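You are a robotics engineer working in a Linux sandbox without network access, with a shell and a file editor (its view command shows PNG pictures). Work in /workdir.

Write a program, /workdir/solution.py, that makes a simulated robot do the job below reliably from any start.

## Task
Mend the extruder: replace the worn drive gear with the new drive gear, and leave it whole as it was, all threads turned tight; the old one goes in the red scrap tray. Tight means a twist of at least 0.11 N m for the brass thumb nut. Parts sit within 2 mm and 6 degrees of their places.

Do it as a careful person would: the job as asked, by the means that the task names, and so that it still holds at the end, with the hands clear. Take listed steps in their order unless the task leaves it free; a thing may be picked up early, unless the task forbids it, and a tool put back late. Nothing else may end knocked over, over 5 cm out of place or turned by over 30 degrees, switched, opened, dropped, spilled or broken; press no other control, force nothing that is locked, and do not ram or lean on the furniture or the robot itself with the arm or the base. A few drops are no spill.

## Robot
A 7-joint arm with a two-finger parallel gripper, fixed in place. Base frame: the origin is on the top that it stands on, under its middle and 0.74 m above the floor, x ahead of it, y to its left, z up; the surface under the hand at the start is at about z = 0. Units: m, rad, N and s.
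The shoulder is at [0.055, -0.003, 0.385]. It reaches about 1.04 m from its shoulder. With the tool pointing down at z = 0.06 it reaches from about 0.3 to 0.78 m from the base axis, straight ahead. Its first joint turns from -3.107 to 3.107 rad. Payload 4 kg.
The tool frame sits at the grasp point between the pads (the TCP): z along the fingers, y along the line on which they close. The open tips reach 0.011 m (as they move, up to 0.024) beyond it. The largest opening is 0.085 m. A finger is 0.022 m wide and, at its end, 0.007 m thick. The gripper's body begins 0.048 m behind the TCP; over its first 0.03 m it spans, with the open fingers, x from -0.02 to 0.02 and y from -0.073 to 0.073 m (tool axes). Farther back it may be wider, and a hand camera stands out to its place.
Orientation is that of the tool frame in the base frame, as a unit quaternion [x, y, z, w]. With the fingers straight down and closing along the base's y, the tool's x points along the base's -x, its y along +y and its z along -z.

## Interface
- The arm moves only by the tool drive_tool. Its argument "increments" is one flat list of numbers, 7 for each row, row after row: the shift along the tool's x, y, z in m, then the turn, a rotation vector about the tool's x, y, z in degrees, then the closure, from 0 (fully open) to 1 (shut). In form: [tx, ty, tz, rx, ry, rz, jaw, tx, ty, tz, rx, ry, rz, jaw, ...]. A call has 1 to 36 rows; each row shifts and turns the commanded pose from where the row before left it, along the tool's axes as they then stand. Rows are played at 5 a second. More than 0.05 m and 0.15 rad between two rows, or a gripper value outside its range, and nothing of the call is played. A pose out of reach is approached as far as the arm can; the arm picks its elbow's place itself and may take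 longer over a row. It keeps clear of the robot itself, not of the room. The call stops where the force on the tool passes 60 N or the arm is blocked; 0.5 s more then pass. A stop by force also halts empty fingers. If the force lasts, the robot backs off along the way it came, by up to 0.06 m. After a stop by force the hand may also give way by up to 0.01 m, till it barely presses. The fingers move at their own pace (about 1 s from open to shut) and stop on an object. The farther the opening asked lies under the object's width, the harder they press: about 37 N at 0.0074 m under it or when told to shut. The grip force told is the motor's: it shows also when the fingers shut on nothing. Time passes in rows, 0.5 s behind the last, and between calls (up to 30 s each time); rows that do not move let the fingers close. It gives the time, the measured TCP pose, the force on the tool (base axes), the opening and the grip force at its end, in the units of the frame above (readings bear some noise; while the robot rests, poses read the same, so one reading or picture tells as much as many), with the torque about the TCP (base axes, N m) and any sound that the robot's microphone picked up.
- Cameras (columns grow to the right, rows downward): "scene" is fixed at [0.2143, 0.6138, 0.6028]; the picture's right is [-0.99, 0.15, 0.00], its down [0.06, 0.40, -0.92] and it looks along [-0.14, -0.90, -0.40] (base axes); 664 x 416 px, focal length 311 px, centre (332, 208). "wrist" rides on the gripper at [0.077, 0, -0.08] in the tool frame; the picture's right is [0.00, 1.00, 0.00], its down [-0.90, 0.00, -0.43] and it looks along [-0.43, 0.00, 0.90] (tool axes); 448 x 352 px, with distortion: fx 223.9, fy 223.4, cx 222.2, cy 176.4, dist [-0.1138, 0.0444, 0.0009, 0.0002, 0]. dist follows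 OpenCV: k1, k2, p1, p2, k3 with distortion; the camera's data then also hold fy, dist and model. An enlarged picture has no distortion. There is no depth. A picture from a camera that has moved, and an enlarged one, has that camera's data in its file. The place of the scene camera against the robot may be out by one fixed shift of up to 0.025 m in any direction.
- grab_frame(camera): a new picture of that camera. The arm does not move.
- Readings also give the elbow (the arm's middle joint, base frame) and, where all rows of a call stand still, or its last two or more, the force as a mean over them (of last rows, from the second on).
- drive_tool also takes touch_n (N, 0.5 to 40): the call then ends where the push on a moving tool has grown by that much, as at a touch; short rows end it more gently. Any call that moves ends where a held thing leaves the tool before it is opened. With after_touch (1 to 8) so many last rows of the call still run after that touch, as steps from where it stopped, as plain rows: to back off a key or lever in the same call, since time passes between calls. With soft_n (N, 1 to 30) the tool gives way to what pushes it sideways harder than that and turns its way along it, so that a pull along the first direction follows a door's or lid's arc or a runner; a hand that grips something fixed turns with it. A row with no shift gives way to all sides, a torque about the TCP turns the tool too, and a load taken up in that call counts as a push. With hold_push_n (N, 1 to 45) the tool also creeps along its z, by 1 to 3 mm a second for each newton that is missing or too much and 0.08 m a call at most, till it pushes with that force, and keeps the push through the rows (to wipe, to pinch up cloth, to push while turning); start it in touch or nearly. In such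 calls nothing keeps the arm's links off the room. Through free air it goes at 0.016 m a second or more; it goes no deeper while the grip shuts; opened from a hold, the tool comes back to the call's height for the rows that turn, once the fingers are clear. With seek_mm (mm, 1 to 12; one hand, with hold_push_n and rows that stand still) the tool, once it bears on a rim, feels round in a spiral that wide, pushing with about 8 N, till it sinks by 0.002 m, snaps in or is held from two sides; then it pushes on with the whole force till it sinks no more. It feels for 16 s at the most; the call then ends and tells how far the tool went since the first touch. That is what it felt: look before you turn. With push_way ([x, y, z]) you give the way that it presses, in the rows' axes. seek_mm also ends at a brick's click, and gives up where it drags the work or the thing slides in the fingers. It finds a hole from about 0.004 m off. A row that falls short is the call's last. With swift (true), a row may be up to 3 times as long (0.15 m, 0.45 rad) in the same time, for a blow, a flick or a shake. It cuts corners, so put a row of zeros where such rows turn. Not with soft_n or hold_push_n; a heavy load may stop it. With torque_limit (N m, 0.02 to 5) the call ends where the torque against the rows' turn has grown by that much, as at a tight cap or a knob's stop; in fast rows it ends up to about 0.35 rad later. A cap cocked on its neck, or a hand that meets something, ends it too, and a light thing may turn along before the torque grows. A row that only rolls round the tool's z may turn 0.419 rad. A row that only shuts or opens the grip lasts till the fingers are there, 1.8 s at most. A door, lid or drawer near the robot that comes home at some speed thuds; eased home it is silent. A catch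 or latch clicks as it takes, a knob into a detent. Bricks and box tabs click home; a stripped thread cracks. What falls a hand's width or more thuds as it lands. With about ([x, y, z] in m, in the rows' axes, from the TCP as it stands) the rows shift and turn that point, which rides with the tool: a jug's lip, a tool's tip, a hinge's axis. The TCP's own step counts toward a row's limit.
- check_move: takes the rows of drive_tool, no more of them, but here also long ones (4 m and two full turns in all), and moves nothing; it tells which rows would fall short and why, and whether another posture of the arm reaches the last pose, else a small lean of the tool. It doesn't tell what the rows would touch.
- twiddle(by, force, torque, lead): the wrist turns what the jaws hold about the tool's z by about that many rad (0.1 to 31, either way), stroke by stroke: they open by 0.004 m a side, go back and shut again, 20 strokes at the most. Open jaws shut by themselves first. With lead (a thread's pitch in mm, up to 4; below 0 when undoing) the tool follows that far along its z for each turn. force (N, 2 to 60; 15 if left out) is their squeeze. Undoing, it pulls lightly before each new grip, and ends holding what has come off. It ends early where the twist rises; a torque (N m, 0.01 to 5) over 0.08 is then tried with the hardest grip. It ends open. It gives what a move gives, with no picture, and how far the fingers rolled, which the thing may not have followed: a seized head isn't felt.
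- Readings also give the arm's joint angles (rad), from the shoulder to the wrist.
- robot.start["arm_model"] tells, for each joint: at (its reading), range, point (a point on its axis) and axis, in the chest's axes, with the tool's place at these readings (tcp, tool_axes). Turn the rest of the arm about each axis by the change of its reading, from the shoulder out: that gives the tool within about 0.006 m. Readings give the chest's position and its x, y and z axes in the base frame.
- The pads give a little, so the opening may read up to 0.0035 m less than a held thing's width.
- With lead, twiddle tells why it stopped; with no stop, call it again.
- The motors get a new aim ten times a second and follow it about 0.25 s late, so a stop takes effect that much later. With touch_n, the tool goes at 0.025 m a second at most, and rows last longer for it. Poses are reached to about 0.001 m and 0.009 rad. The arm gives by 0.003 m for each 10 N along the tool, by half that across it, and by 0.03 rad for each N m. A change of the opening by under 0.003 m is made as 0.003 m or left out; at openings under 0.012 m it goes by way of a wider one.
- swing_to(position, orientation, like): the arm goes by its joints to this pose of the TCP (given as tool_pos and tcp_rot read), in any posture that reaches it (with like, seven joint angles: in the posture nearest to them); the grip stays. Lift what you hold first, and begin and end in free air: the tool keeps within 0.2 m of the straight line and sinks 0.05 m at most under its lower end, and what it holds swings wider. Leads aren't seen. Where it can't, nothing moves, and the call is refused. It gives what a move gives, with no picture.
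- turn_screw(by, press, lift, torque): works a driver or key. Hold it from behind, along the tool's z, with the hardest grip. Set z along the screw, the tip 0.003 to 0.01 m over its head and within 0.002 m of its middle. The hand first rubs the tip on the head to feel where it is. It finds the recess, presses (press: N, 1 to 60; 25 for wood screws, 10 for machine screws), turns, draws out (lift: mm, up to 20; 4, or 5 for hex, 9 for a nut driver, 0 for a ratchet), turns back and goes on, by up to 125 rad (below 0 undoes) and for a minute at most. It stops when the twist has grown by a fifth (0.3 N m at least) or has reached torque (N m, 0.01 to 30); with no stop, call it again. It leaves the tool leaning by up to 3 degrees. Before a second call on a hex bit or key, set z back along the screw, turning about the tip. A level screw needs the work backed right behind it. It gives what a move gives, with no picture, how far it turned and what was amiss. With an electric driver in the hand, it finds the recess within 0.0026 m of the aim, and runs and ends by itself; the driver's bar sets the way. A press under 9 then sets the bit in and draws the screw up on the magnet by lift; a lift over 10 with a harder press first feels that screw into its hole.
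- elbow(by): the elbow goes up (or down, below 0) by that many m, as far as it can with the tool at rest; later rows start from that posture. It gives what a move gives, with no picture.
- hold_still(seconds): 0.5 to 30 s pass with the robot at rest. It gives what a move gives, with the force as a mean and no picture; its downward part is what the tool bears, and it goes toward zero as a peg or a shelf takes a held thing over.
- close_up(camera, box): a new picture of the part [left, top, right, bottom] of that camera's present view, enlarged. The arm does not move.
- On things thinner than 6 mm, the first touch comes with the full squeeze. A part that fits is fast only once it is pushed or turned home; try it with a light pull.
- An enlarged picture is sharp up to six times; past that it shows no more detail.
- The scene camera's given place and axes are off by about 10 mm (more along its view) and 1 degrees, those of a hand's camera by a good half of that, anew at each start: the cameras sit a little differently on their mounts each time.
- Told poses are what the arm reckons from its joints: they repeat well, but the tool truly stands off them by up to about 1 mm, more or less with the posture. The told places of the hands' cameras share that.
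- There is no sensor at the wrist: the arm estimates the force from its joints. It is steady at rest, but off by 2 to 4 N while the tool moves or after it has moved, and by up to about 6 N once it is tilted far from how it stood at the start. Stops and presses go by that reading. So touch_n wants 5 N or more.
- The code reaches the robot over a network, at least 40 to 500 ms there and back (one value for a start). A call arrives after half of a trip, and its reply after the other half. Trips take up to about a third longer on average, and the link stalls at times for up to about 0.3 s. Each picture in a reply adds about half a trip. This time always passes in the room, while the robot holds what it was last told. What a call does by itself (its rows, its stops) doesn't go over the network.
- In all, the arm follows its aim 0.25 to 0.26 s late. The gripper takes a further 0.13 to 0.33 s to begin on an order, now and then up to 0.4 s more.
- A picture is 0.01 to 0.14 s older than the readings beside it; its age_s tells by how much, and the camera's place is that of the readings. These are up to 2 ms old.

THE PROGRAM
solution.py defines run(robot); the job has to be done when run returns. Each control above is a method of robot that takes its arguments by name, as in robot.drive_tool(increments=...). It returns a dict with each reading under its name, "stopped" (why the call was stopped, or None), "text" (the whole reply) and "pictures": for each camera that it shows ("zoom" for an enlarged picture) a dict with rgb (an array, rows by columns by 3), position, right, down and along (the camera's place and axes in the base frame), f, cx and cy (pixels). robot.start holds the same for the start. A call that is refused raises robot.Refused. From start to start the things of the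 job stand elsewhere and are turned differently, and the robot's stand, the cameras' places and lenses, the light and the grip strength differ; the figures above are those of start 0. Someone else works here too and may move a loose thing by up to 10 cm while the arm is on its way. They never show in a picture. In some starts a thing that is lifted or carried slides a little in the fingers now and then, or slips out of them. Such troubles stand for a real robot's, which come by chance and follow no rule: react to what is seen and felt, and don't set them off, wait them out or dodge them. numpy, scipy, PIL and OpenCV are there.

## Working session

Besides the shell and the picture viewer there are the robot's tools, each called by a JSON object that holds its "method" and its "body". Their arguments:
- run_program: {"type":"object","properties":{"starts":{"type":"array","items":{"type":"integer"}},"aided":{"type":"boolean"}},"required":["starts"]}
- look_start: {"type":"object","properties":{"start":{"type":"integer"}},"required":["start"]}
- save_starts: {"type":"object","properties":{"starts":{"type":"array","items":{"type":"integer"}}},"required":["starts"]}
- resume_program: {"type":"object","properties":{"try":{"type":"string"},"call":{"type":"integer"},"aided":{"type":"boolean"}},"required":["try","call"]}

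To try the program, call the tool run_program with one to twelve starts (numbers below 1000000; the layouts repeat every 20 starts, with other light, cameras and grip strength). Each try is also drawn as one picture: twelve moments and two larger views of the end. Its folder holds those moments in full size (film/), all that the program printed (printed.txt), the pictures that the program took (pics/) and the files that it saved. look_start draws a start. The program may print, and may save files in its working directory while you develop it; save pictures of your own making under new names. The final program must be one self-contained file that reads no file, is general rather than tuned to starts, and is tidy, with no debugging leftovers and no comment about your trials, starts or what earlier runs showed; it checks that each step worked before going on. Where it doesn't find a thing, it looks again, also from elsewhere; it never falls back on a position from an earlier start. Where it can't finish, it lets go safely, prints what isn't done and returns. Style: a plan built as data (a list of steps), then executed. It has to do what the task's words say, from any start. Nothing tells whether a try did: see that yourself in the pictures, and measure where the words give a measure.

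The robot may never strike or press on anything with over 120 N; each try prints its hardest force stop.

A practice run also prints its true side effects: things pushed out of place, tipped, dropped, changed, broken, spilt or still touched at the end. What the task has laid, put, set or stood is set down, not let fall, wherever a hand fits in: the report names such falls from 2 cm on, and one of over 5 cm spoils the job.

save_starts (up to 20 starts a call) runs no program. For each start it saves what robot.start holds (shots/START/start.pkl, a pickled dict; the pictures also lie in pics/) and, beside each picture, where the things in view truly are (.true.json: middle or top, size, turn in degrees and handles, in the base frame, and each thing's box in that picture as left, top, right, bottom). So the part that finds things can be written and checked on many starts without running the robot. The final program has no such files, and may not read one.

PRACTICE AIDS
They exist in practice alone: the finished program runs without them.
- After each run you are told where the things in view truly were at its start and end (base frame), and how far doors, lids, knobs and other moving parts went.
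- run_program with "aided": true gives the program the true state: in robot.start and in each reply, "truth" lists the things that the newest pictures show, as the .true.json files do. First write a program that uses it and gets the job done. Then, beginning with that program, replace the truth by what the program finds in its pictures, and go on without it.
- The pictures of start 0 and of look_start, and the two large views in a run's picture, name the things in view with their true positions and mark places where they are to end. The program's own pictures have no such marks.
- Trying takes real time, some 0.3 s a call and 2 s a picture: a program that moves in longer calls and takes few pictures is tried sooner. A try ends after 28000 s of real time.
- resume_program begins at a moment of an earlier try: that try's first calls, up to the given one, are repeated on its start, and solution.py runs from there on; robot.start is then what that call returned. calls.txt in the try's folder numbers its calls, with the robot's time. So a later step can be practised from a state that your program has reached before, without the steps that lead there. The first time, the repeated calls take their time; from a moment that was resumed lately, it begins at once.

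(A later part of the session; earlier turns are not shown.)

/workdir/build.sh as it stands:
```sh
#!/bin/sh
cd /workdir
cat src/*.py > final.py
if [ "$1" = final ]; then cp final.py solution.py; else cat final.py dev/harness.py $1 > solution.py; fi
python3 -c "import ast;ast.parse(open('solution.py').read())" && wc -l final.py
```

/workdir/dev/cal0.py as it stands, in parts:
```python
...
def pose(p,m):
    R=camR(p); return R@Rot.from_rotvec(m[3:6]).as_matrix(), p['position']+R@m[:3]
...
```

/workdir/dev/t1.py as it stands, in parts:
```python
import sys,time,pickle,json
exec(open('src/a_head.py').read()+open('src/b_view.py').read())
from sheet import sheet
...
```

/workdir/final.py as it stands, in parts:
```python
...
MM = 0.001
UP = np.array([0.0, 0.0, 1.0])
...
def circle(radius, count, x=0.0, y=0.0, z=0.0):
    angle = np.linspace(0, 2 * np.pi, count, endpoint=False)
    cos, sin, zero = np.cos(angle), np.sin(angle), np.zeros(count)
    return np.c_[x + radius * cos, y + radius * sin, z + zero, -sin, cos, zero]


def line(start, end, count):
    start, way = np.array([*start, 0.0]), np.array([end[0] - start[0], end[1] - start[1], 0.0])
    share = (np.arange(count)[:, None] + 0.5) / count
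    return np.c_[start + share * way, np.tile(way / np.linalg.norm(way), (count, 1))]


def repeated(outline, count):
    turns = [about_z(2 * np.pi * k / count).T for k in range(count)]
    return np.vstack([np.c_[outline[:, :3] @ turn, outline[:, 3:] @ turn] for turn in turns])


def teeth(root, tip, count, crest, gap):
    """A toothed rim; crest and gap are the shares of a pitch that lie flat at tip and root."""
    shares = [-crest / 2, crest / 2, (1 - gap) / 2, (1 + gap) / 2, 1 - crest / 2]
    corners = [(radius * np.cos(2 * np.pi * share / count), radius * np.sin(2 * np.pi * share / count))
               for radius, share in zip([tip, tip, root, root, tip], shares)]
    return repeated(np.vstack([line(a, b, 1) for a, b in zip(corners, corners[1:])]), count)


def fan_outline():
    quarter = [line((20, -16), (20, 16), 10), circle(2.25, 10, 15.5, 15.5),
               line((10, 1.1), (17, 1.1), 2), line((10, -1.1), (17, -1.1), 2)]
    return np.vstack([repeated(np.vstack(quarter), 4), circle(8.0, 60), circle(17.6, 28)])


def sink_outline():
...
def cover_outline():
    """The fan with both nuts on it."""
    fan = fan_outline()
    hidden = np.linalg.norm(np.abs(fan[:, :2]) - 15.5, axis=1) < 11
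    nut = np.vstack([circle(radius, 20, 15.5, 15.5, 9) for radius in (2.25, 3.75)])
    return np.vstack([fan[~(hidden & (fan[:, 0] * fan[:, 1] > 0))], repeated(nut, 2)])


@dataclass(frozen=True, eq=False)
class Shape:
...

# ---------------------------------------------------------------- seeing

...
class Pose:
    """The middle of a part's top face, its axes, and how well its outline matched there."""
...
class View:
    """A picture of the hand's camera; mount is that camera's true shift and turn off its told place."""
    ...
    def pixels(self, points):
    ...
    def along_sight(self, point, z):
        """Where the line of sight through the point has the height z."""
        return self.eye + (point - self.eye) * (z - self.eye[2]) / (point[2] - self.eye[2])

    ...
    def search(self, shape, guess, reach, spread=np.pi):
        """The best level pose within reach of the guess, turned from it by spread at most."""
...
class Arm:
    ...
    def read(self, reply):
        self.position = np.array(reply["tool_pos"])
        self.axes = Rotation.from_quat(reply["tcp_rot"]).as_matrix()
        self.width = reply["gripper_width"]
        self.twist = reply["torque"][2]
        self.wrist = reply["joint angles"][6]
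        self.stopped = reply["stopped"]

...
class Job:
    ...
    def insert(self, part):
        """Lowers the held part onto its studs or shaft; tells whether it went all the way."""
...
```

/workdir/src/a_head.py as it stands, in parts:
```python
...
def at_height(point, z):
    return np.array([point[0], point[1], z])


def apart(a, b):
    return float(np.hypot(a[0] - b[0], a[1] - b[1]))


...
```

```bash
cd /workdir && grep -l "left the tool" runs/014*/log.txt; for s in 2 5 13; do echo "== $s"; grep -E "= tipping_spot|= tip_over|photo" runs/014_start$s/log.txt | sed -E 's/ +/ /g' | awk '/photo/{k=$4 $5 $6; if(k==last)next; last=k} {print}' | sed -E 's/= tip_over -> True/ok/; s/= tipping_spot ->/\nSPOT/; s/photo//; s/true//; s/^ ?[0-9]+ [0-9.]+//' | tr '\n' '|' | sed 's/SPOT/\nSPOT/g' | cut -c1-330; echo; done; grep -A14 -m1 "> tip_over" runs/014_start2/log.txt | cut -c1-200;  grep -c "out of reach" runs/014*/log.txt
```

```text
== 2
 |
SPOT ([ -47.8 -120.1 0. ],1.92) | ok |  new gear 1  new [ -48.6 -120. 15. ] yaw 19 tilt 90| ok |  new gear 2  new [ -46.6 -118. 14. ] yaw 90 tilt 180| ok | ok |  new gear 4  new [ -47.6 -118. 14. ] yaw -16 tilt 0| |
SPOT ([ -29.7 -144.1 0. ],1.92) | ok |  front nut 1  nut [ -29.6 -146. 19. ] yaw 20 tilt 90| ok |  front nut 2  nut [ -30.6 -142. 9. ] yaw -57 tilt 180| ok | ok |  front nut 4  nut [ -28.6 -143. 9. ] yaw 95 tilt 0| |
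SPOT ([ 78.2 -119.9 0. ],1.571) |

== 5
 |
SPOT ([ -0.3 -108. 0. ],3.142) | ok |  new gear 1  new [ -0.8 -106.1 16. ] yaw -90 tilt 90| ok |  new gear 2  new [ 0.1 -108.2 14. ] yaw -128 tilt 180| ok | ok |  new gear 4  new [ 0.1 -107.2 14. ] yaw -50 tilt 0| |
SPOT ([ -0.5 -162. 0. ],3.142) | ok |  front nut 1  nut [ 1. -165.2 21. ] yaw 86 tilt 90| ok |  front nut 2  nut [ -0. -162.2 9. ] yaw 21 tilt 180| ok | ok |  front nut 4  nut [ 1. -161.2 9. ] yaw 170 tilt 0| |
SPOT ([ 101.5 -162.3 0. ],3.142) | ok |  fan 1  fan [ 102. -162.5 40. ] yaw -179 tilt 90| ok |  fan 2 | ok | ok |  fan 4  fan [ 102. -163.5 10. ] yaw -0 tilt 0| |
SPOT ([ 101.5 -162.3 0. ],3.142) | ok |  heat sink 1  sink [ 103. -165.5 40. ] yaw -176 tilt 90| ok |  heat sink 2  sink [ 102. -164.5 11. ] yaw 180 tilt 180| ok | ok |  heat sink 4  sink [ 103. -164.5 11. ] yaw -0 tilt 0|

== 13
 |
SPOT ([ 0.2 -114. 0. ],3.142) | ok |  new gear 1  new [ 4.8 -117.7 16. ] yaw -90 tilt 90| ok |  new gear 2 | ok | ok |  new gear 4  new [ 2.8 -114.7 14. ] yaw -52 tilt 0| |
SPOT ([ 0.3 -132. 0. ],3.142) | ok |  front nut 1  nut [ 2.8 -132.7 22. ] yaw 95 tilt 90| ok |  front nut 2  nut [ -1.2 -133.7 9. ] yaw 53 tilt 180| ok | ok |  front nut 4  nut [ 0.8 -133.7 9. ] yaw 161 tilt 0| |
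SPOT ([ 66.3 -161.9 0. ],3.142) | ok |  fan 1  fan [ 67.9 -163.6 40. ] yaw -180 tilt 90| ok |  fan 2  fan [ 67.9 -162.6 10. ] yaw -180 tilt 180| ok | ok |  fan 4  fan [ 68.9 -162.6 10. ] yaw 0 tilt 0| |
SPOT ([ 168.3 -155.6 0. ],3.142) | ok |  heat sink 1  sink [ 169.9 -158.3 40. ] yaw -180 tilt 90| ok |  heat sink 2  sink [ 168.9 -157.3 11. ] yaw -180 tilt 180| ok | ok |  heat sink 4  sink [ 169.9 -157.3 11. ] yaw 0 tilt 0|

  52   61.5  > tip_over(GEAR, [ -47.7 -119.5    0. ], 1.92, 0.007, 0.0068)
  53   62.9   ~drive 4  p=[ -51.1 -111.    52.9] y=110.2 F=[-1.0, 1.3, 2.4] Tz=-0.16 w=18.8 g=0.1 j3=-0.33 
  54   65.2   ~drive 9 ['touch_n'] p=[ -50.9 -110.9   27.3] y=110.1 F=[-3.0, 0.1, 2.4] Tz=-0.29 w=18.8 g=0.1 j3=-0.32 
  55   66.8   ~drive 2  p=[ -50.8 -110.9   27.4] y=110.1 F=[-3.0, 0.2, 2.5] Tz=-0.29 w=13.6 g=36.7 j3=-0.32 
  56   67.6   ~drive 1  p=[ -51.5 -110.7   61.6] y=110.1 F=[0.2, 1.4, -0.3] Tz=-0.09 w=13.6 g=37.1 j3=-0.35 
  57   70.8   ~drive 13  p=[ -40.9 -139.6   49.2] y=109.9 F=[2.1, 1.6, 1.0] Tz=-0.1 w=13.6 g=37.1 j3=0.98 
  58   74.9   ~drive 19 ['touch_n'] p=[ -40.9 -139.1   20.2] y=109.9 F=[1.5, 3.0, 4.6] Tz=-0.06 w=13.6 g=36.4 j3=0.94 ['stopped in row 17: the force on the tool changed by as much ']
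  59   76.3   ~drive 2  p=[ -40.9 -139.1   20.2] y=109.9 F=[1.3, 2.9, 4.2] Tz=-0.06 w=20.9 g=0.0 j3=0.94 
  60   77.2   ~drive 2  p=[ -40.6 -139.    54.9] y=110.0 F=[2.7, 2.4, 1.3] Tz=-0.35 w=20.9 g=0.1 j3=0.99 
  60   77.2  = tip_over -> True 
  61   78.2  ~drive 2  p=[ -40.8 -139.1   80.2] y=109.9 F=[0.4, 0.9, 1.7] Tz=0.09 w=20.9 g=0.0 j3=1.03 
  62   81.5  ~drive 13  p=[ -48.2 -119.   139.7] y=179.9 F=[-0.9, 1.7, -0.6] Tz=0.02 w=60.9 g=0.0 j3=-0.18 
  63   81.5    photo new gear 1 true new [ -48.6 -120.    15. ] yaw 19 tilt 90
  64   84.1  ~drive 10  p=[ -48.1 -119.   139.6] y=249.8 F=[-0.8, 0.8, 0.0] Tz=-0.08 w=60.9 g=0.2 j3=-0.49 
  65   84.1    photo new gear 1 true new [ -48.6 -120.    15. ] yaw 19 tilt 90
runs/014_start0/log.txt:0
runs/014_start1/log.txt:0
runs/014_start12/log.txt:0
runs/014_start13/log.txt:0
runs/014_start14/log.txt:0
runs/014_start18/log.txt:0
runs/014_start19/log.txt:0
runs/014_start2/log.txt:1
runs/014_start5/log.txt:0
runs/014_start6/log.txt:0
runs/014_start7/log.txt:0
runs/014_start9/log.txt:0
```

```bash
cd /workdir && cat > dev/photos.py <<'E'
import pickle,sys,json,glob,numpy as np,cv2,os
def pics(run):
    """map fits -> picture file by camera position and focal length"""
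    out={}
    for j in glob.glob(run+'/pics/*_zoom.json'):
        d=json.load(open(j)); out[(tuple(np.round(d['position'],4)),round(d['f'],1),round(d['cx'],0))]=j[:-4]+'png'
    return out
def load(run):
    P=pics(run); F=pickle.load(open(run+'/fits.pkl','rb'))
    for f in F:
        p=f['pic']; f['file']=P.get((tuple(np.round(p['position'],4)),round(p['f'],1),round(p['cx'],0))); f['run']=run
    return F
def montage(items,cols,out,w=224):
    ims=[]
    for im,t in items:
        im=cv2.imread(im) if isinstance(im,str) else im
        im=cv2.resize(im,(w,w*352//448),interpolation=cv2.INTER_AREA); cv2.putText(im,t,(2,11),0,0.38,(0,0,255),1); ims.append(im)
    while len(ims)%cols: ims.append(ims[0]*0)
    cv2.imwrite(out,np.vstack([np.hstack(ims[i:i+cols]) for i in range(0,len(ims),cols)]))
if __name__=='__main__':
    F=[f for f in load(sys.argv[1]) if f['shape']=='photo' and not f['tag'].endswith('4')]
    montage([(f['file'],f['tag']) for f in F],8,'pics/m.png',230)
E
python3 dev/photos.py runs/014_start5
```

```text
(no output)
```

View /workdir/pics/m.png

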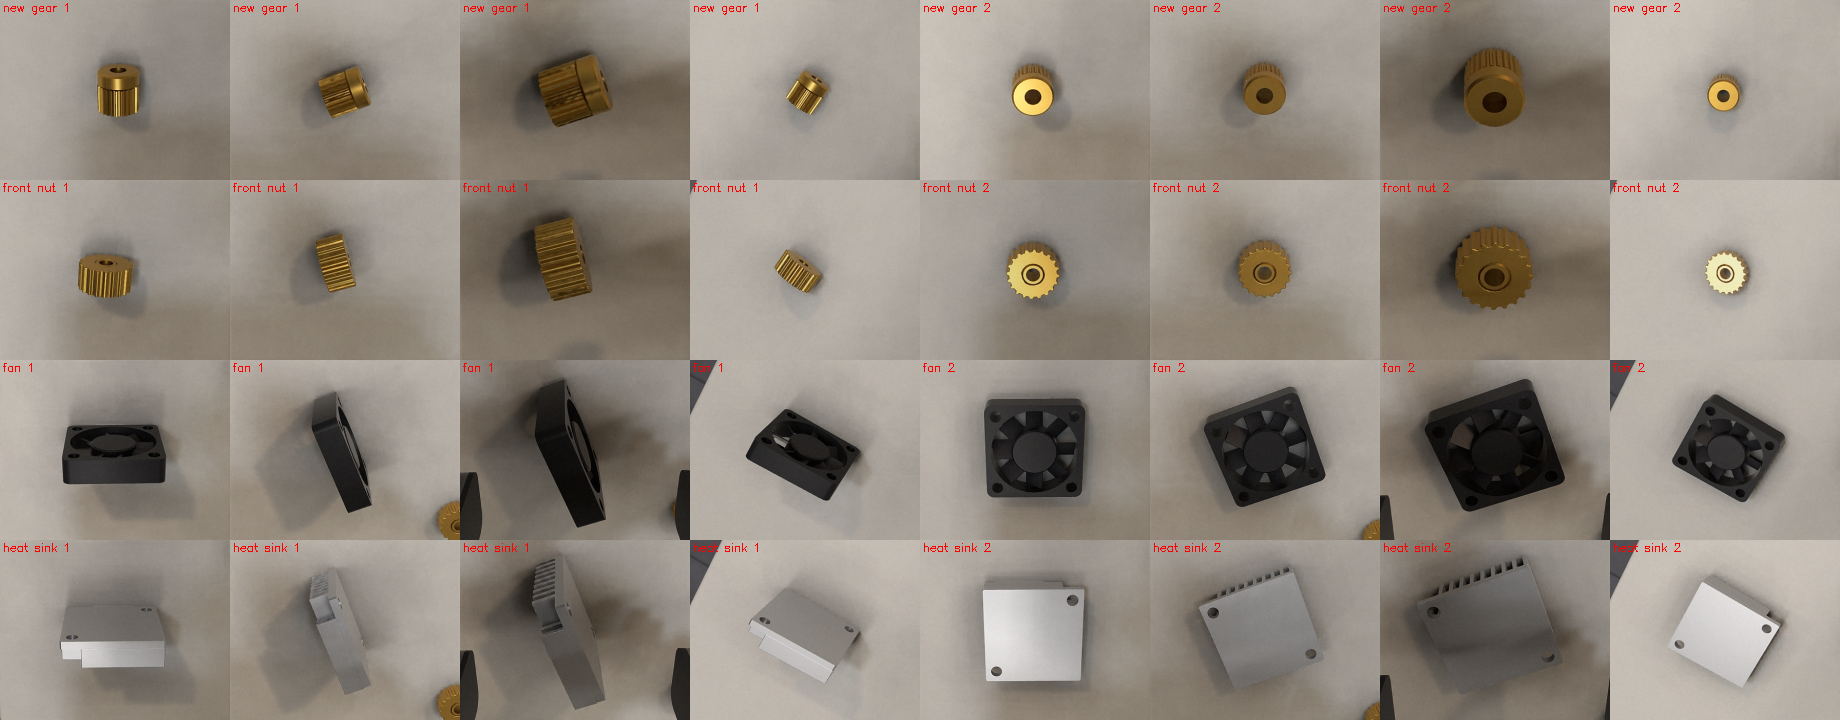

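```bash
cd /workdir && awk '$1>=182 && $1<=192' runs/013_start3/log.txt | grep -E "drive|hold|search" | cut -c1-150 | sed -E 's/ +/ /g'; echo; awk '$1>=186 && $1<=206' runs/014_start9/log.txt | grep -vE "look_on_bench" | cut -c1-190 | sed -E 's/ +/ /g' | head -32
```

```text
 182 373.1 ~drive 7 ['touch_n'] p=[ 42.1 -89.5 30.1] y=230.3 F=[0.9, -1.4, -1.7] Tz=-0.04 w=22.5 g=0.0 j3=-0.01 
 183 374.1 ~drive 2 p=[ 42.1 -89.6 30.2] y=230.3 F=[1.1, -1.3, -1.5] Tz=-0.04 w=22.5 g=0.1 j3=-0.01 
 184 374.1 search GEAR <[ 42.2 -89.9 14.4] -179.5 s1.40> true new [ 42. -89.2 14. ] yaw 10 tilt 0
 185 376.0 ~drive 2 p=[ 42.1 -89.6 30.2] y=230.3 F=[1.2, -1.3, -1.8] Tz=-0.04 w=13.5 g=38.9 j3=-0.01 
 185 376.0 hold [-0.1 -0.3 16.2] lean -0.1 <[ 42.4 -89.6 14. ] -179.5 s0.00> true new [ 42. -89.2 14. ] yaw 10 tilt 0
 186 376.0 search GEAR <[ 42.1 -89.9 14.4] -165.5 s1.26> true new [ 42. -89.2 14. ] yaw 10 tilt 0
 186 376.0 hold [-0. -0.3 16.2] lean -0.1 <[ 42.3 -89.7 14. ] -179.3 s0.00> true new [ 42. -89.2 14. ] yaw 10 tilt 0
 187 378.1 ~drive 6 p=[ 43. -89.6 139.6] y=230.3 F=[0.7, -0.3, -1.3] Tz=-0.11 w=13.5 g=38.7 j3=-0.02 
 188 380.3 ~drive 8 p=[ -0.1 0.7 139.5] y=179.8 F=[0.7, 0.3, -2.2] Tz=0.06 w=13.2 g=38.4 j3=0.21 
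 189 381.9 ~drive 5 p=[-0. 0.7 97.9] y=179.9 F=[0.7, -1.2, -0.8] Tz=-0.04 w=13.2 g=38.6 j3=0.18 
 190 381.9 search GEAR <[-0.3 0.4 83.9] 132.9 s1.09> true new [ 0.1 0.9 84. ] yaw -38 tilt 0
 190 381.9 hold [ 0.5 -0.2 13.7] lean -0.3 <[-0.5 0.4 84.2] 132.8 s0.00> true new [ 0.1 0.9 84. ] yaw -38 tilt 0
 191 383.3 ~drive 2 p=[ 0.6 0.8 90.5] y=179.9 F=[1.1, 0.0, -2.7] Tz=-0.06 w=13.2 g=38.7 j3=0.17 
 192 385.8 ~drive 9 ['touch_n'] p=[-0. 0.4 76.6] y=180.1 F=[1.8, -1.7, 0.1] Tz=0.13 w=13.2 g=38.5 j3=0.16 ['stopped in row 9: the force on the t

 186 348.0 frame new(-24,-103,14) sink(-49,-118,25/158) fan(59,-322,-730/180) nut(-58,-53,21/90) nut(4,-86,9/180) worn(-116,-92,18) tray(-140,-112,20)
 186 348.0 = grip_yaw(new gear, .) -> 5.061 
 187 350.7 ~drive 5 p=[ -24. -102.4 140.5] y=290.3 F=[1.5, -1.4, 0.4] Tz=-0.16 w=28.4 g=0.0 j3=-0.69 
 188 352.2 ~drive 4 p=[ -23.9 -103.1 54.8] y=290.1 F=[0.3, -0.4, 1.6] Tz=0.07 w=22.4 g=0.0 j3=-0.24 
 189 352.2 search GEAR <[ -24. -102.5 13.5] 149.5 s1.07> true new [ -24.3 -103.5 14. ] yaw -21 tilt 0
 190 353.3 ~drive 1 p=[ -24.3 -102.8 55.1] y=290.1 F=[0.3, -0.4, 1.6] Tz=0.07 w=22.4 g=0.1 j3=-0.24 
 191 354.7 ~drive 7 ['touch_n'] p=[ -23.6 -102.2 47.3] y=290.1 F=[1.6, 0.9, 0.6] Tz=-0.03 w=22.4 g=0.1 j3=-0.16 ['stopped in row 4: the force on the tool changed by as much a']
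 192 356.5 ~drive 5 p=[ -23.3 -102.4 140.2] y=290.1 F=[1.2, 1.8, -2.1] Tz=-0.24 w=22.4 g=0.1 j3=-0.68 
 193 357.7 ~drive 2 p=[ -23.3 -102.5 140.1] y=290.1 F=[1.2, 1.8, -2.2] Tz=-0.23 w=28.4 g=0.1 j3=-0.68 
 194 357.7 search GEAR <[ -23.3 -102.6 13.9] 135.6 s1.13> true new [ -23.6 -102.8 14. ] yaw -21 tilt 0
 195 357.7 frame new(-24,-103,14) sink(-49,-117,11/180) fan(59,-322,-730/180) nut(-58,-53,21/90) nut(4,-86,9/180) worn(-116,-92,18) tray(-140,-112,20)
 195 357.7 = grip_yaw(new gear, .) -> 5.061 
 196 360.2 ~drive 2 p=[ -23.3 -102.5 140.1] y=290.1 F=[1.3, 1.8, -2.2] Tz=-0.23 w=28.4 g=0.1 j3=-0.68 
 197 361.7 ~drive 4 p=[ -23.8 -102.4 54.9] y=290.1 F=[1.1, 1.2, 0.9] Tz=0.08 w=22.4 g=0.1 j3=-0.22 
 198 361.7 search GEAR <[ -23.4 -102.1 13.3] 135.7 s1.13> true new [ -23.6 -102.8 14. ] yaw -21 tilt 0
 199 362.8 ~drive 1 p=[ -23.8 -102.5 54.9] y=290.1 F=[1.1, 1.2, 1.0] Tz=0.09 w=22.4 g=0.0 j3=-0.22 
 200 365.0 ~drive 7 ['touch_n'] p=[ -23.6 -102.5 34.8] y=290.1 F=[2.2, 0.1, 0.3] Tz=-0.03 w=22.4 g=0.0 j3=-0.20 ['stopped in row 7: the force on the tool changed by as much a']
 201 367.0 ~drive 6 p=[ -23.1 -102.6 140.3] y=290.1 F=[-0.1, 0.1, -1.2] Tz=-0.17 w=22.4 g=0.1 j3=-0.69 
 202 368.2 ~drive 2 p=[ -23.2 -102.5 140. ] y=290.1 F=[0.0, 0.1, -0.8] Tz=-0.17 w=28.4 g=0.0 j3=-0.68 
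 203 368.2 search GEAR <[ -22.6 -102.3 13.4] 136.1 s1.16> true new [ -22.9 -103.5 14. ] yaw -21 tilt 0
 204 368.2 frame new(-23,-103,14) sink(-48,-116,11/180) fan(59,-322,-730/180) nut(-58,-53,21/90) nut(4,-86,9/180) worn(-116,-92,18) tray(-140,-112,20)
 204 368.2 = grip_yaw(new gear, .) -> 4.887 
 205 370.9 ~drive 3 p=[ -22.1 -102.2 139.7] y=280.3 F=[1.6, 0.2, 1.5] Tz=0.18 w=28.4 g=0.1 j3=-0.64 
 206 372.4 ~drive 4 p=[ -22.6 -102.5 54.7] y=280.3 F=[1.7, -0.1, -0.7] Tz=-0.05 w=22.4 g=0.0 j3=-0.14 
```

```bash
cd /workdir && cat > dev/p2.py <<'E'
from photos import *
items=[]
for s in (1,6,7,9,12,18,19):
    for f in load(f'runs/014_start{s}'):
        if f['shape']=='photo':
            n,c,y,t=min(f['truth'],key=lambda t:np.linalg.norm(t[1]-f['point']))
            if (t not in (0,180) or n=='worn' or 0.03<c[2]<0.0925 or (n=='nut' and c[2]>0.0935 and t==180)) and c[2]>0 and f['file']: items.append((f['file'],f"{s} {n} {t}"))
montage(items,8,'pics/m.png',220)
E
PYTHONPATH=$PYTHONPATH:dev python3 dev/p2.py
```

```text
(no output)
```

View /workdir/pics/m.png

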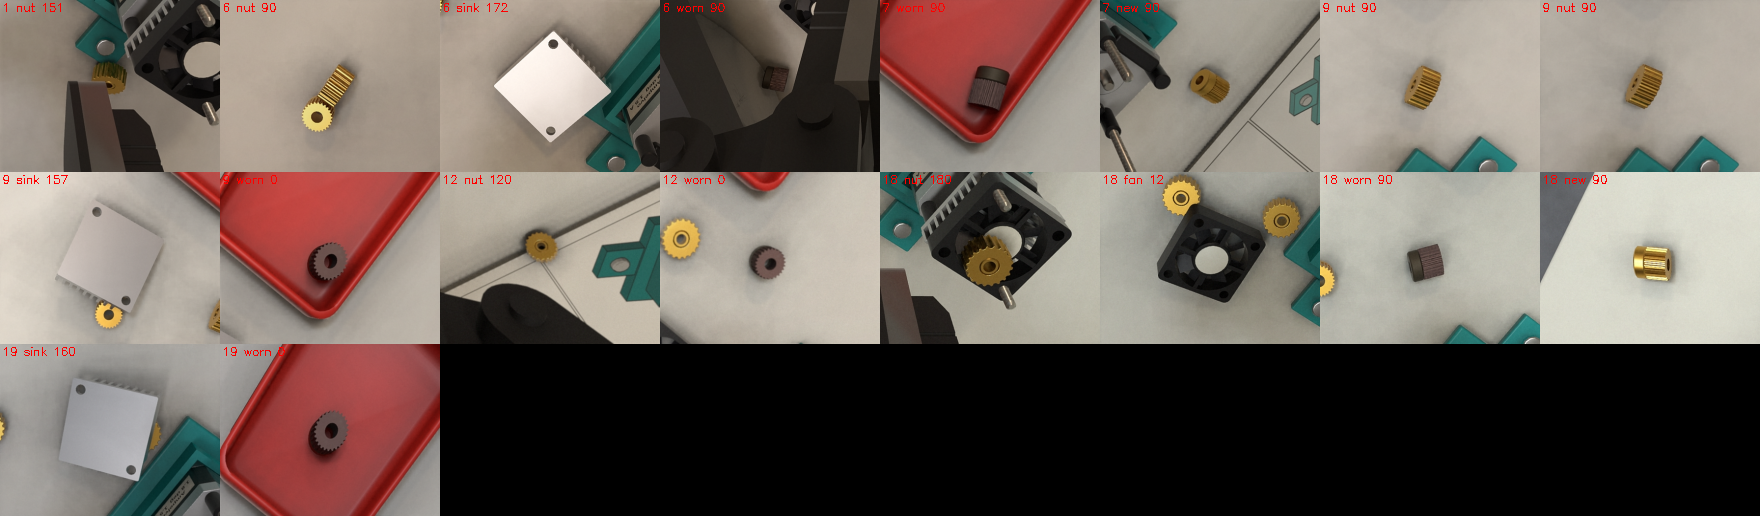

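```bash
cd /workdir && python3 - <<'E'
p='src/a_head.py'; s=open(p).read()
a=s.index('@dataclass(frozen=True, eq=False)'); b=s.index('# ---------------------------------------------------------------- seeing')
s=s[:a]+'''def roller_outline(radius, ribs, ends):
    """A ribbed cylinder that lies along x: ribs is the span of its ribs, ends lists the x and radius of its rims."""
    rows = [[x, radius * np.sin(angle), radius * (np.cos(angle) - 1), 1, 0, 0]
            for angle in np.radians([-85, -60, -45, -30, -15, 0, 15, 30, 45, 60, 85])
            for x in np.linspace(ribs[0] + 0.8, ribs[1] - 0.8, 5)]
    rows += [[x, rim * np.sin(angle), rim * np.cos(angle) - radius, 0, np.cos(angle), -np.sin(angle)]
             for angle in np.radians(np.linspace(-75, 75, 24)) for x, rim in ends]
    return np.array(rows)


def square_outline():
    return repeated(line((20, -17), (20, 17), 14), 4)


@dataclass(frozen=True, eq=False)
class Shape:
    """A part as it stands or lies in one way."""
    outline: np.ndarray
    period: float  # the turn after which the outline repeats
    grain: float  # the size of its finest detail
    width: float  # along y, between the fingers
    height: float = 0.0
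    grip_z: float = 0.0  # the TCP's height over the underside in a grip
    gap: float = 0.0  # how much wider than the part the fingers open
    round: bool = False
    length: float = None  # along x, for a cylinder that lies on its side
    tips: int = 0  # the quarter turns that it is away from upright

    @property
    def radius(self):
        return self.width * (0.5 if self.round else 0.71)


NUT = Shape(np.vstack([circle(2.25, 40), circle(3.25, 16), circle(3.75, 16), teeth(8.0, 8.85, 20, 0.2, 0.42)]),
            2 * np.pi / 20, 0.25 * MM, 18 * MM, 9 * MM, 26.5 * MM, 7 * MM, round=True)
GEAR = Shape(np.vstack([circle(2.68, 60), teeth(6.27, 6.98, 26, 0.25, 0.3)]),
             2 * np.pi / 26, 0.2 * MM, 13.6 * MM, 14 * MM, 30 * MM, 4.6 * MM, round=True)
FAN = Shape(fan_outline(), np.pi / 2, 0.5 * MM, 40 * MM, 10 * MM, 25 * MM, 12 * MM)
SINK = Shape(sink_outline(), np.pi, 0.4 * MM, 40 * MM, 11 * MM, 24.5 * MM, 12 * MM)
COVER = Shape(cover_outline(), np.pi, 0.5 * MM, 40 * MM)
HUB = Shape(circle(8.0, 48), 0.0, 0.7 * MM, 16 * MM)

NUT_ON_EDGE = Shape(roller_outline(8.8, (-4.5, 4.5), [(-4.5, 8.5), (4.5, 8.5)]),
                    np.pi, 0.35 * MM, 18 * MM, 18 * MM, 27 * MM, 8 * MM, length=9 * MM, tips=1)
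GEAR_ON_SIDE = Shape(roller_outline(6.8, (-2.5, 7), [(-7, 6.0), (-2.6, 6.5), (7, 6.6)]),
                     2 * np.pi, 0.3 * MM, 13.6 * MM, 13.6 * MM, 26 * MM, 8 * MM, length=14 * MM, tips=1)
GEAR_INVERTED = Shape(np.vstack([circle(2.68, 50), circle(5.9, 70)]),
                      0.0, 0.25 * MM, 13.6 * MM, 14 * MM, 26 * MM, 7 * MM, round=True, tips=2)
FAN_INVERTED = Shape(np.vstack([square_outline(), repeated(circle(2.25, 10, 15.5, 15.5), 4), circle(18.6, 28)]),
                     np.pi / 2, 0.5 * MM, 40 * MM, 10 * MM, 25 * MM, 12 * MM, tips=2)
SINK_INVERTED = Shape(np.vstack([square_outline(), repeated(circle(2.25, 16, 15.5, 15.5), 2)]),
                      np.pi, 0.5 * MM, 40 * MM, 11 * MM, 25 * MM, 12 * MM, tips=2)
FALLEN = {NUT: [NUT_ON_EDGE], GEAR: [GEAR_ON_SIDE, GEAR_INVERTED], FAN: [FAN_INVERTED], SINK: [SINK_INVERTED]}


'''+s[b:]
open(p,'w').write(s)
E
./build.sh; cat > dev/t4.py <<'E'
import sys; sys.path.insert(0,'.')
from final import *
from photos import load, montage
import final, time
NAME={v:k for k,v in vars(final).items() if isinstance(v,Shape)}
SH={'nut':NUT,'new':GEAR,'worn':GEAR,'fan':FAN,'sink':SINK}
def view(f):
    return View({**f['pic'],'rgb':cv2.imread(f['file'])[...,::-1].copy()},f['mount'])
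def draw(v,shape,pose,k=2):
    im=cv2.resize(v.rgb[...,::-1].copy(),None,fx=k,fy=k,interpolation=cv2.INTER_CUBIC)
    for p in v.pixels(pose.position+shape.outline[:,:3]@pose.axes.T*MM): cv2.circle(im,tuple(int(round((x+.5)*k-.5)) for x in p),1,(255,0,0),-1)
    return im
def cases():
    for s in (2,5,13,0,1,6,7,9,12,18,19):
        for f in load(f'runs/014_start{s}'):
            if f['shape']=='photo' and f['file'] and f['truth']:
                n,c,y,t=min(f['truth'],key=lambda t:np.linalg.norm(t[1]-f['point']))
                if np.linalg.norm(c-f['point'])<0.03 and c[2]>0 and n in SH:
                    r=[r for r in f['raw'] if 'centre' in r and np.allclose(r['centre'][:2],c[:2])][0]
                    yield s,f,n,np.array(r['centre']),t
def stance(n,t):
    sh=SH[n]
    if t<45 or (n=='nut' and t>135): return sh
    if t>135: return FALLEN[sh][-1]
    return FALLEN[sh][0] if sh.round else None
if __name__=='__main__':
    items=[]
    for s,f,n,c,t in cases():
        st=stance(n,t)
        if s==5 and st and st.tips and f['pic']['position'][2]<0.2:
            v=view(f); p=v.search(st,Pose(c+st.height/2*UP,np.eye(3)),4*MM); items.append((draw(v,st,p)[130:-130,180:-180] if st.width<.03 else draw(v,st,p),f'{NAME[st]} {p.score:.2f} {np.round((p.position-c-st.height/2*UP)*1000,1)}'))
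    montage(items,3,'pics/m.png',540)
E
PYTHONPATH=$PYTHONPATH:dev python3 dev/t4.py
```

```text
1108 final.pyTraceback (most recent call last):
  File "<stdin>", line 2, in <module>
ValueError: substring not found
Traceback (most recent call last):
  File "/workdir/dev/t4.py", line 29, in <module>
    st=stance(n,t)
  File "/workdir/dev/t4.py", line 25, in stance
    return FALLEN[sh][0] if sh.round else None
           ^^^^^^
NameError: name 'FALLEN' is not defined
```

View /workdir/pics/m.png

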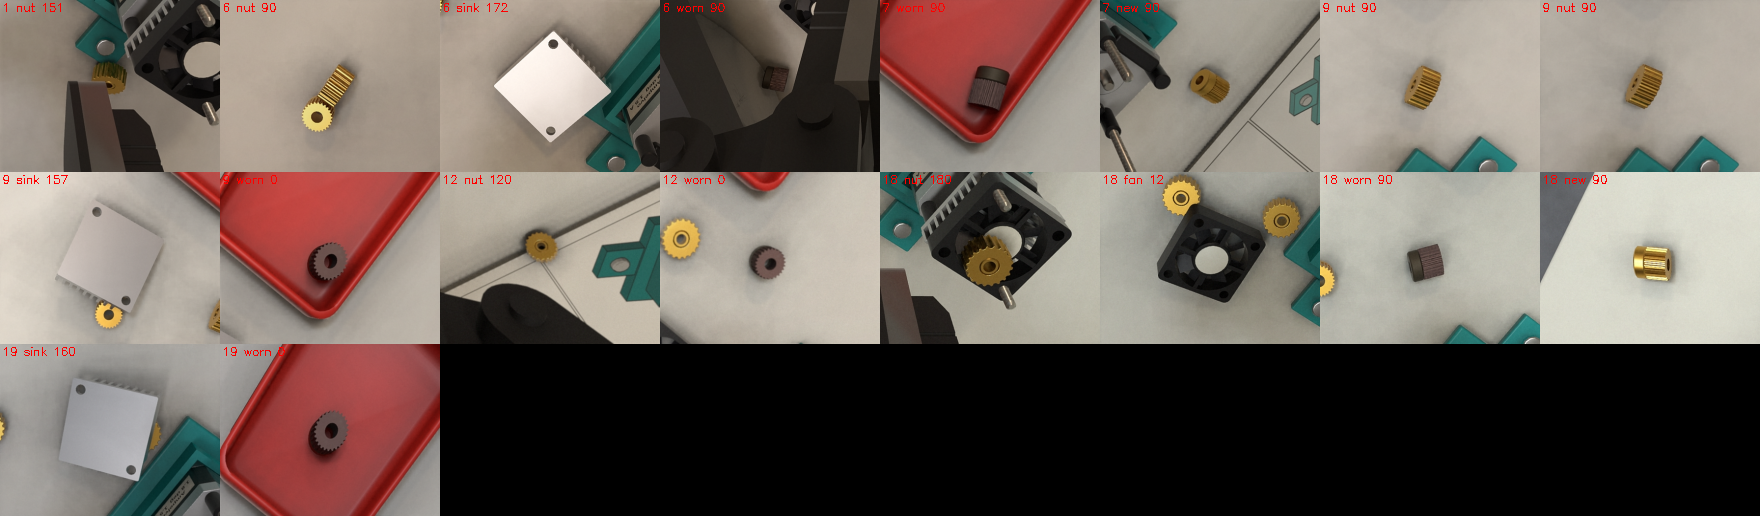

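```bash
cd /workdir && python3 - <<'E'
p='src/a_head.py'; s=open(p).read()
a=s.index('@dataclass(frozen=True, eq=False)')
s=s[:a]+'''def roller_outline(radius, ribs, ends):
    """A ribbed cylinder that lies along x: ribs is the span of its ribs, ends lists the x and radius of its rims."""
    rows = [[x, radius * np.sin(angle), radius * (np.cos(angle) - 1), 1, 0, 0]
            for angle in np.radians([-85, -60, -45, -30, -15, 0, 15, 30, 45, 60, 85])
            for x in np.linspace(ribs[0] + 0.8, ribs[1] - 0.8, 5)]
    rows += [[x, rim * np.sin(angle), rim * np.cos(angle) - radius, 0, np.cos(angle), -np.sin(angle)]
             for angle in np.radians(np.linspace(-75, 75, 24)) for x, rim in ends]
    return np.array(rows)


def square_outline():
    return repeated(line((20, -17), (20, 17), 14), 4)


@dataclass(frozen=True, eq=False)
class Shape:
    """A part as it stands or lies in one way."""
    outline: np.ndarray
    period: float  # the turn after which the outline repeats
    grain: float  # the size of its finest detail
    width: float  # along y, between the fingers
    height: float = 0.0
    grip_z: float = 0.0  # the TCP's height over the underside in a grip
    gap: float = 0.0  # how much wider than the part the fingers open
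    round: bool = False
    length: float = None  # along x, for a cylinder that lies on its side
    tips: int = 0  # the quarter turns that it is away from upright

    @property
    def radius(self):
        return self.width * (0.5 if self.round else 0.71)


NUT = Shape(np.vstack([circle(2.25, 40), circle(3.25, 16), circle(3.75, 16), teeth(8.0, 8.85, 20, 0.2, 0.42)]),
            2 * np.pi / 20, 0.25 * MM, 18 * MM, 9 * MM, 26.5 * MM, 7 * MM, round=True)
GEAR = Shape(np.vstack([circle(2.68, 60), teeth(6.27, 6.98, 26, 0.25, 0.3)]),
             2 * np.pi / 26, 0.2 * MM, 13.6 * MM, 14 * MM, 30 * MM, 4.6 * MM, round=True)
FAN = Shape(fan_outline(), np.pi / 2, 0.5 * MM, 40 * MM, 10 * MM, 25 * MM, 12 * MM)
SINK = Shape(sink_outline(), np.pi, 0.4 * MM, 40 * MM, 11 * MM, 24.5 * MM, 12 * MM)
COVER = Shape(cover_outline(), np.pi, 0.5 * MM, 40 * MM)
HUB = Shape(circle(8.0, 48), 0.0, 0.7 * MM, 16 * MM)

NUT_ON_EDGE = Shape(roller_outline(8.8, (-4.5, 4.5), [(-4.5, 8.5), (4.5, 8.5)]),
                    np.pi, 0.35 * MM, 18 * MM, 18 * MM, 27 * MM, 8 * MM, length=9 * MM, tips=1)
GEAR_ON_SIDE = Shape(roller_outline(6.8, (-2.5, 7), [(-7, 6.0), (-2.6, 6.5), (7, 6.6)]),
                     2 * np.pi, 0.3 * MM, 13.6 * MM, 13.6 * MM, 26 * MM, 8 * MM, length=14 * MM, tips=1)
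GEAR_INVERTED = Shape(np.vstack([circle(2.68, 50), circle(5.9, 70)]),
                      0.0, 0.25 * MM, 13.6 * MM, 14 * MM, 26 * MM, 7 * MM, round=True, tips=2)
FAN_INVERTED = Shape(np.vstack([square_outline(), repeated(circle(2.25, 10, 15.5, 15.5), 4), circle(18.6, 28)]),
                     np.pi / 2, 0.5 * MM, 40 * MM, 10 * MM, 25 * MM, 12 * MM, tips=2)
SINK_INVERTED = Shape(np.vstack([square_outline(), repeated(circle(2.25, 16, 15.5, 15.5), 2)]),
                      np.pi, 0.5 * MM, 40 * MM, 11 * MM, 25 * MM, 12 * MM, tips=2)
FALLEN = {NUT: [NUT_ON_EDGE], GEAR: [GEAR_ON_SIDE, GEAR_INVERTED], FAN: [FAN_INVERTED], SINK: [SINK_INVERTED]}


'''
open(p,'w').write(s)
E
./build.sh; sed -i "s/montage(items,3,'pics\/m.png',540)/montage(items,5,'pics\/m.png',380)/" dev/t4.py; PYTHONPATH=$PYTHONPATH:dev python3 dev/t4.py
```

```text
1141 final.py
```

View /workdir/pics/m.png

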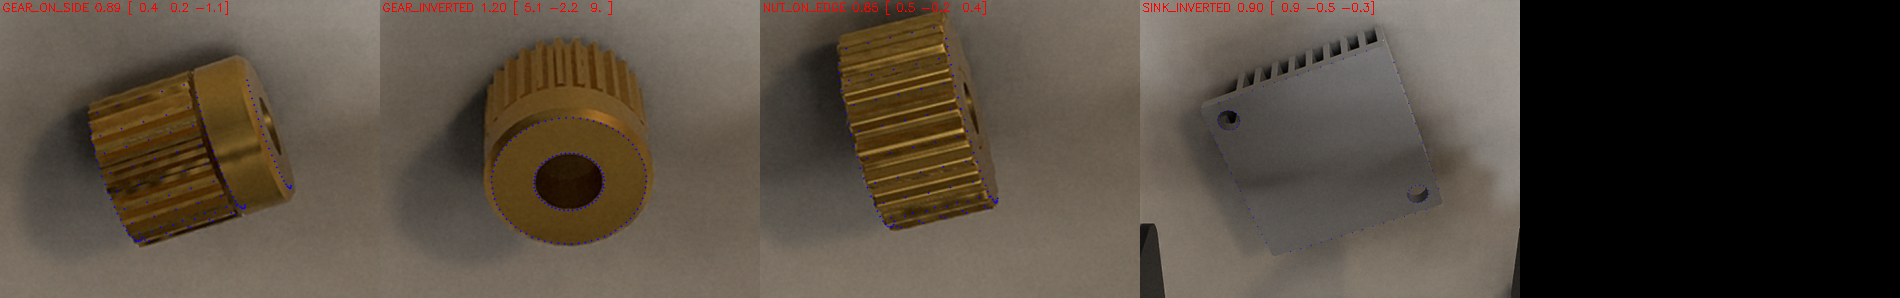

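```bash
cd /workdir && sed -i 's/circle(2.68, 50), circle(5.9, 70)/circle(2.88, 50), circle(6.33, 70)/' src/a_head.py && ./build.sh >/dev/null && cat > dev/t5.py <<'E'
from t4 import *
from multiprocessing import Pool
import collections, random
C=[(s,f,n,c,t) for s,f,n,c,t in cases()]
for s in (5,):
    C+=[(s,f,'fan',f['point'],180) for f in load(f'runs/014_start{s}') if f['shape']=='photo' and f['tag']=='fan 2']
def one(k):
    s,f,n,c,t=C[k]; v=view(f); st=stance(n,t); out={}
    rnd=np.random.default_rng(k)
    for sh in ([NUT,NUT_ON_EDGE,GEAR,GEAR_ON_SIDE,GEAR_INVERTED] if SH[n].round else [FAN,FAN_INVERTED,SINK,SINK_INVERTED]):
        t0=time.time(); top=at_height(c,c[2]-(st.height/2 if st else .02)+sh.height)
        p=v.search(sh,Pose(top+[*rnd.uniform(-.004,.004,2),0],np.eye(3)),10*MM)
        out[NAME[sh]]=(p.score,(p.position[2]-top[2])/(v.eye[2]-top[2]),apart(v.along_sight(p.position,top[2]),top)*1000,time.time()-t0)
    return (NAME[st] if st else 'edge')+('(w)' if n=='worn' else '')+('' if t in (0,90,180) else f'/{t}'),out
with Pool(8) as P: R=P.map(one,range(len(C)))
G=collections.defaultdict(list)
for k,o in R: G[k].append(o)
for k in sorted(G):
    o=G[k]; own=k.split('/')[0].replace('(w)','')
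    txt=' '.join(f"{sh}:{min(x[sh][0] for x in o):.2f}-{max(x[sh][0] for x in o):.2f}" for sh in o[0] if sh!=own)
    if own in o[0]:
        a=np.array([x[own] for x in o]); print(f"{k} n={len(o)} own {a[:,0].min():.2f}/{np.median(a[:,0]):.2f} dz% {100*a[:,1].mean():.1f}±{100*a[:,1].std():.1f} err {np.median(a[:,2]):.1f}/{a[:,2].max():.1f} t{a[:,3].mean():.1f} |",txt)
    else: print(k,txt)
E
nproc; PYTHONPATH=$PYTHONPATH:dev OMP_NUM_THREADS=1 python3 dev/t5.py
```

```text
2
FAN n=12 own 0.45/1.40 dz% -0.1±0.4 err 1.0/1.7 t1.4 | FAN_INVERTED:0.37-1.26 SINK:0.29-0.59 SINK_INVERTED:0.62-1.65
FAN/12 n=1 own 0.69/0.69 dz% -2.3±0.0 err 0.5/0.5 t1.0 | FAN_INVERTED:0.61-0.61 SINK:0.44-0.44 SINK_INVERTED:0.81-0.81
FAN_INVERTED n=9 own 1.02/1.12 dz% -0.3±0.2 err 1.1/1.3 t0.9 | FAN:0.68-0.86 SINK:0.53-0.58 SINK_INVERTED:1.35-1.68
GEAR n=12 own 1.03/1.25 dz% 0.5±0.5 err 0.8/2.1 t1.4 | NUT:0.24-0.38 NUT_ON_EDGE:0.26-0.34 GEAR_ON_SIDE:0.28-0.42 GEAR_INVERTED:0.69-0.88
GEAR(w) n=3 own 0.97/1.23 dz% 0.1±0.5 err 0.2/0.8 t0.8 | NUT:0.29-0.37 NUT_ON_EDGE:0.30-0.36 GEAR_ON_SIDE:0.33-0.39 GEAR_INVERTED:0.73-0.76
GEAR_INVERTED n=8 own 1.00/1.22 dz% 0.8±1.2 err 1.3/2.3 t0.3 | NUT:0.27-0.39 NUT_ON_EDGE:0.29-0.37 GEAR:0.66-0.87 GEAR_ON_SIDE:0.34-0.47
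GEAR_ON_SIDE n=14 own 0.78/0.85 dz% -0.2±1.2 err 1.3/2.0 t4.2 | NUT:0.19-0.34 NUT_ON_EDGE:0.50-0.78 GEAR:0.21-0.39 GEAR_INVERTED:0.33-0.50
GEAR_ON_SIDE(w) n=3 own 0.83/0.88 dz% 1.3±1.4 err 0.7/7.3 t3.8 | NUT:0.30-0.31 NUT_ON_EDGE:0.71-0.73 GEAR:0.29-0.33 GEAR_INVERTED:0.31-0.50
NUT n=49 own 0.83/1.17 dz% 0.4±1.0 err 1.0/2.0 t1.3 | NUT_ON_EDGE:0.24-0.43 GEAR:0.36-0.44 GEAR_ON_SIDE:0.27-0.39 GEAR_INVERTED:0.38-0.85
NUT/151 n=1 own 0.23/0.23 dz% -3.8±0.0 err 8.2/8.2 t1.2 | NUT_ON_EDGE:0.43-0.43 GEAR:0.23-0.23 GEAR_ON_SIDE:0.46-0.46 GEAR_INVERTED:0.25-0.25
NUT_ON_EDGE n=15 own 0.68/0.77 dz% 1.0±1.1 err 1.3/2.6 t1.6 | NUT:0.21-0.27 GEAR:0.20-0.27 GEAR_ON_SIDE:0.57-0.84 GEAR_INVERTED:0.26-0.50
NUT_ON_EDGE/120 n=1 own 0.37/0.37 dz% -3.2±0.0 err 5.6/5.6 t1.3 | NUT:0.40-0.40 GEAR:0.35-0.35 GEAR_ON_SIDE:0.37-0.37 GEAR_INVERTED:0.49-0.49
SINK n=11 own 0.41/0.99 dz% -0.4±1.2 err 1.1/8.4 t3.9 | FAN:0.19-1.23 FAN_INVERTED:0.38-0.96 SINK_INVERTED:0.46-1.45
SINK_INVERTED n=8 own 0.90/1.41 dz% -0.3±0.1 err 1.2/1.8 t1.1 | FAN:0.20-0.55 FAN_INVERTED:0.54-1.06 SINK:0.37-0.62
SINK_INVERTED/157 n=1 own 1.00/1.00 dz% -2.0±0.0 err 2.2/2.2 t0.9 | FAN:0.34-0.34 FAN_INVERTED:0.58-0.58 SINK:0.43-0.43
SINK_INVERTED/160 n=1 own 0.97/0.97 dz% 3.0±0.0 err 0.7/0.7 t0.3 | FAN:0.33-0.33 FAN_INVERTED:0.58-0.58 SINK:0.42-0.42
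SINK_INVERTED/172 n=1 own 1.19/1.19 dz% 3.0±0.0 err 0.7/0.7 t1.3 | FAN:0.41-0.41 FAN_INVERTED:0.70-0.70 SINK:0.49-0.49
edge FAN:0.20-0.36 FAN_INVERTED:0.20-0.46 SINK:0.19-0.37 SINK_INVERTED:0.28-0.65
```

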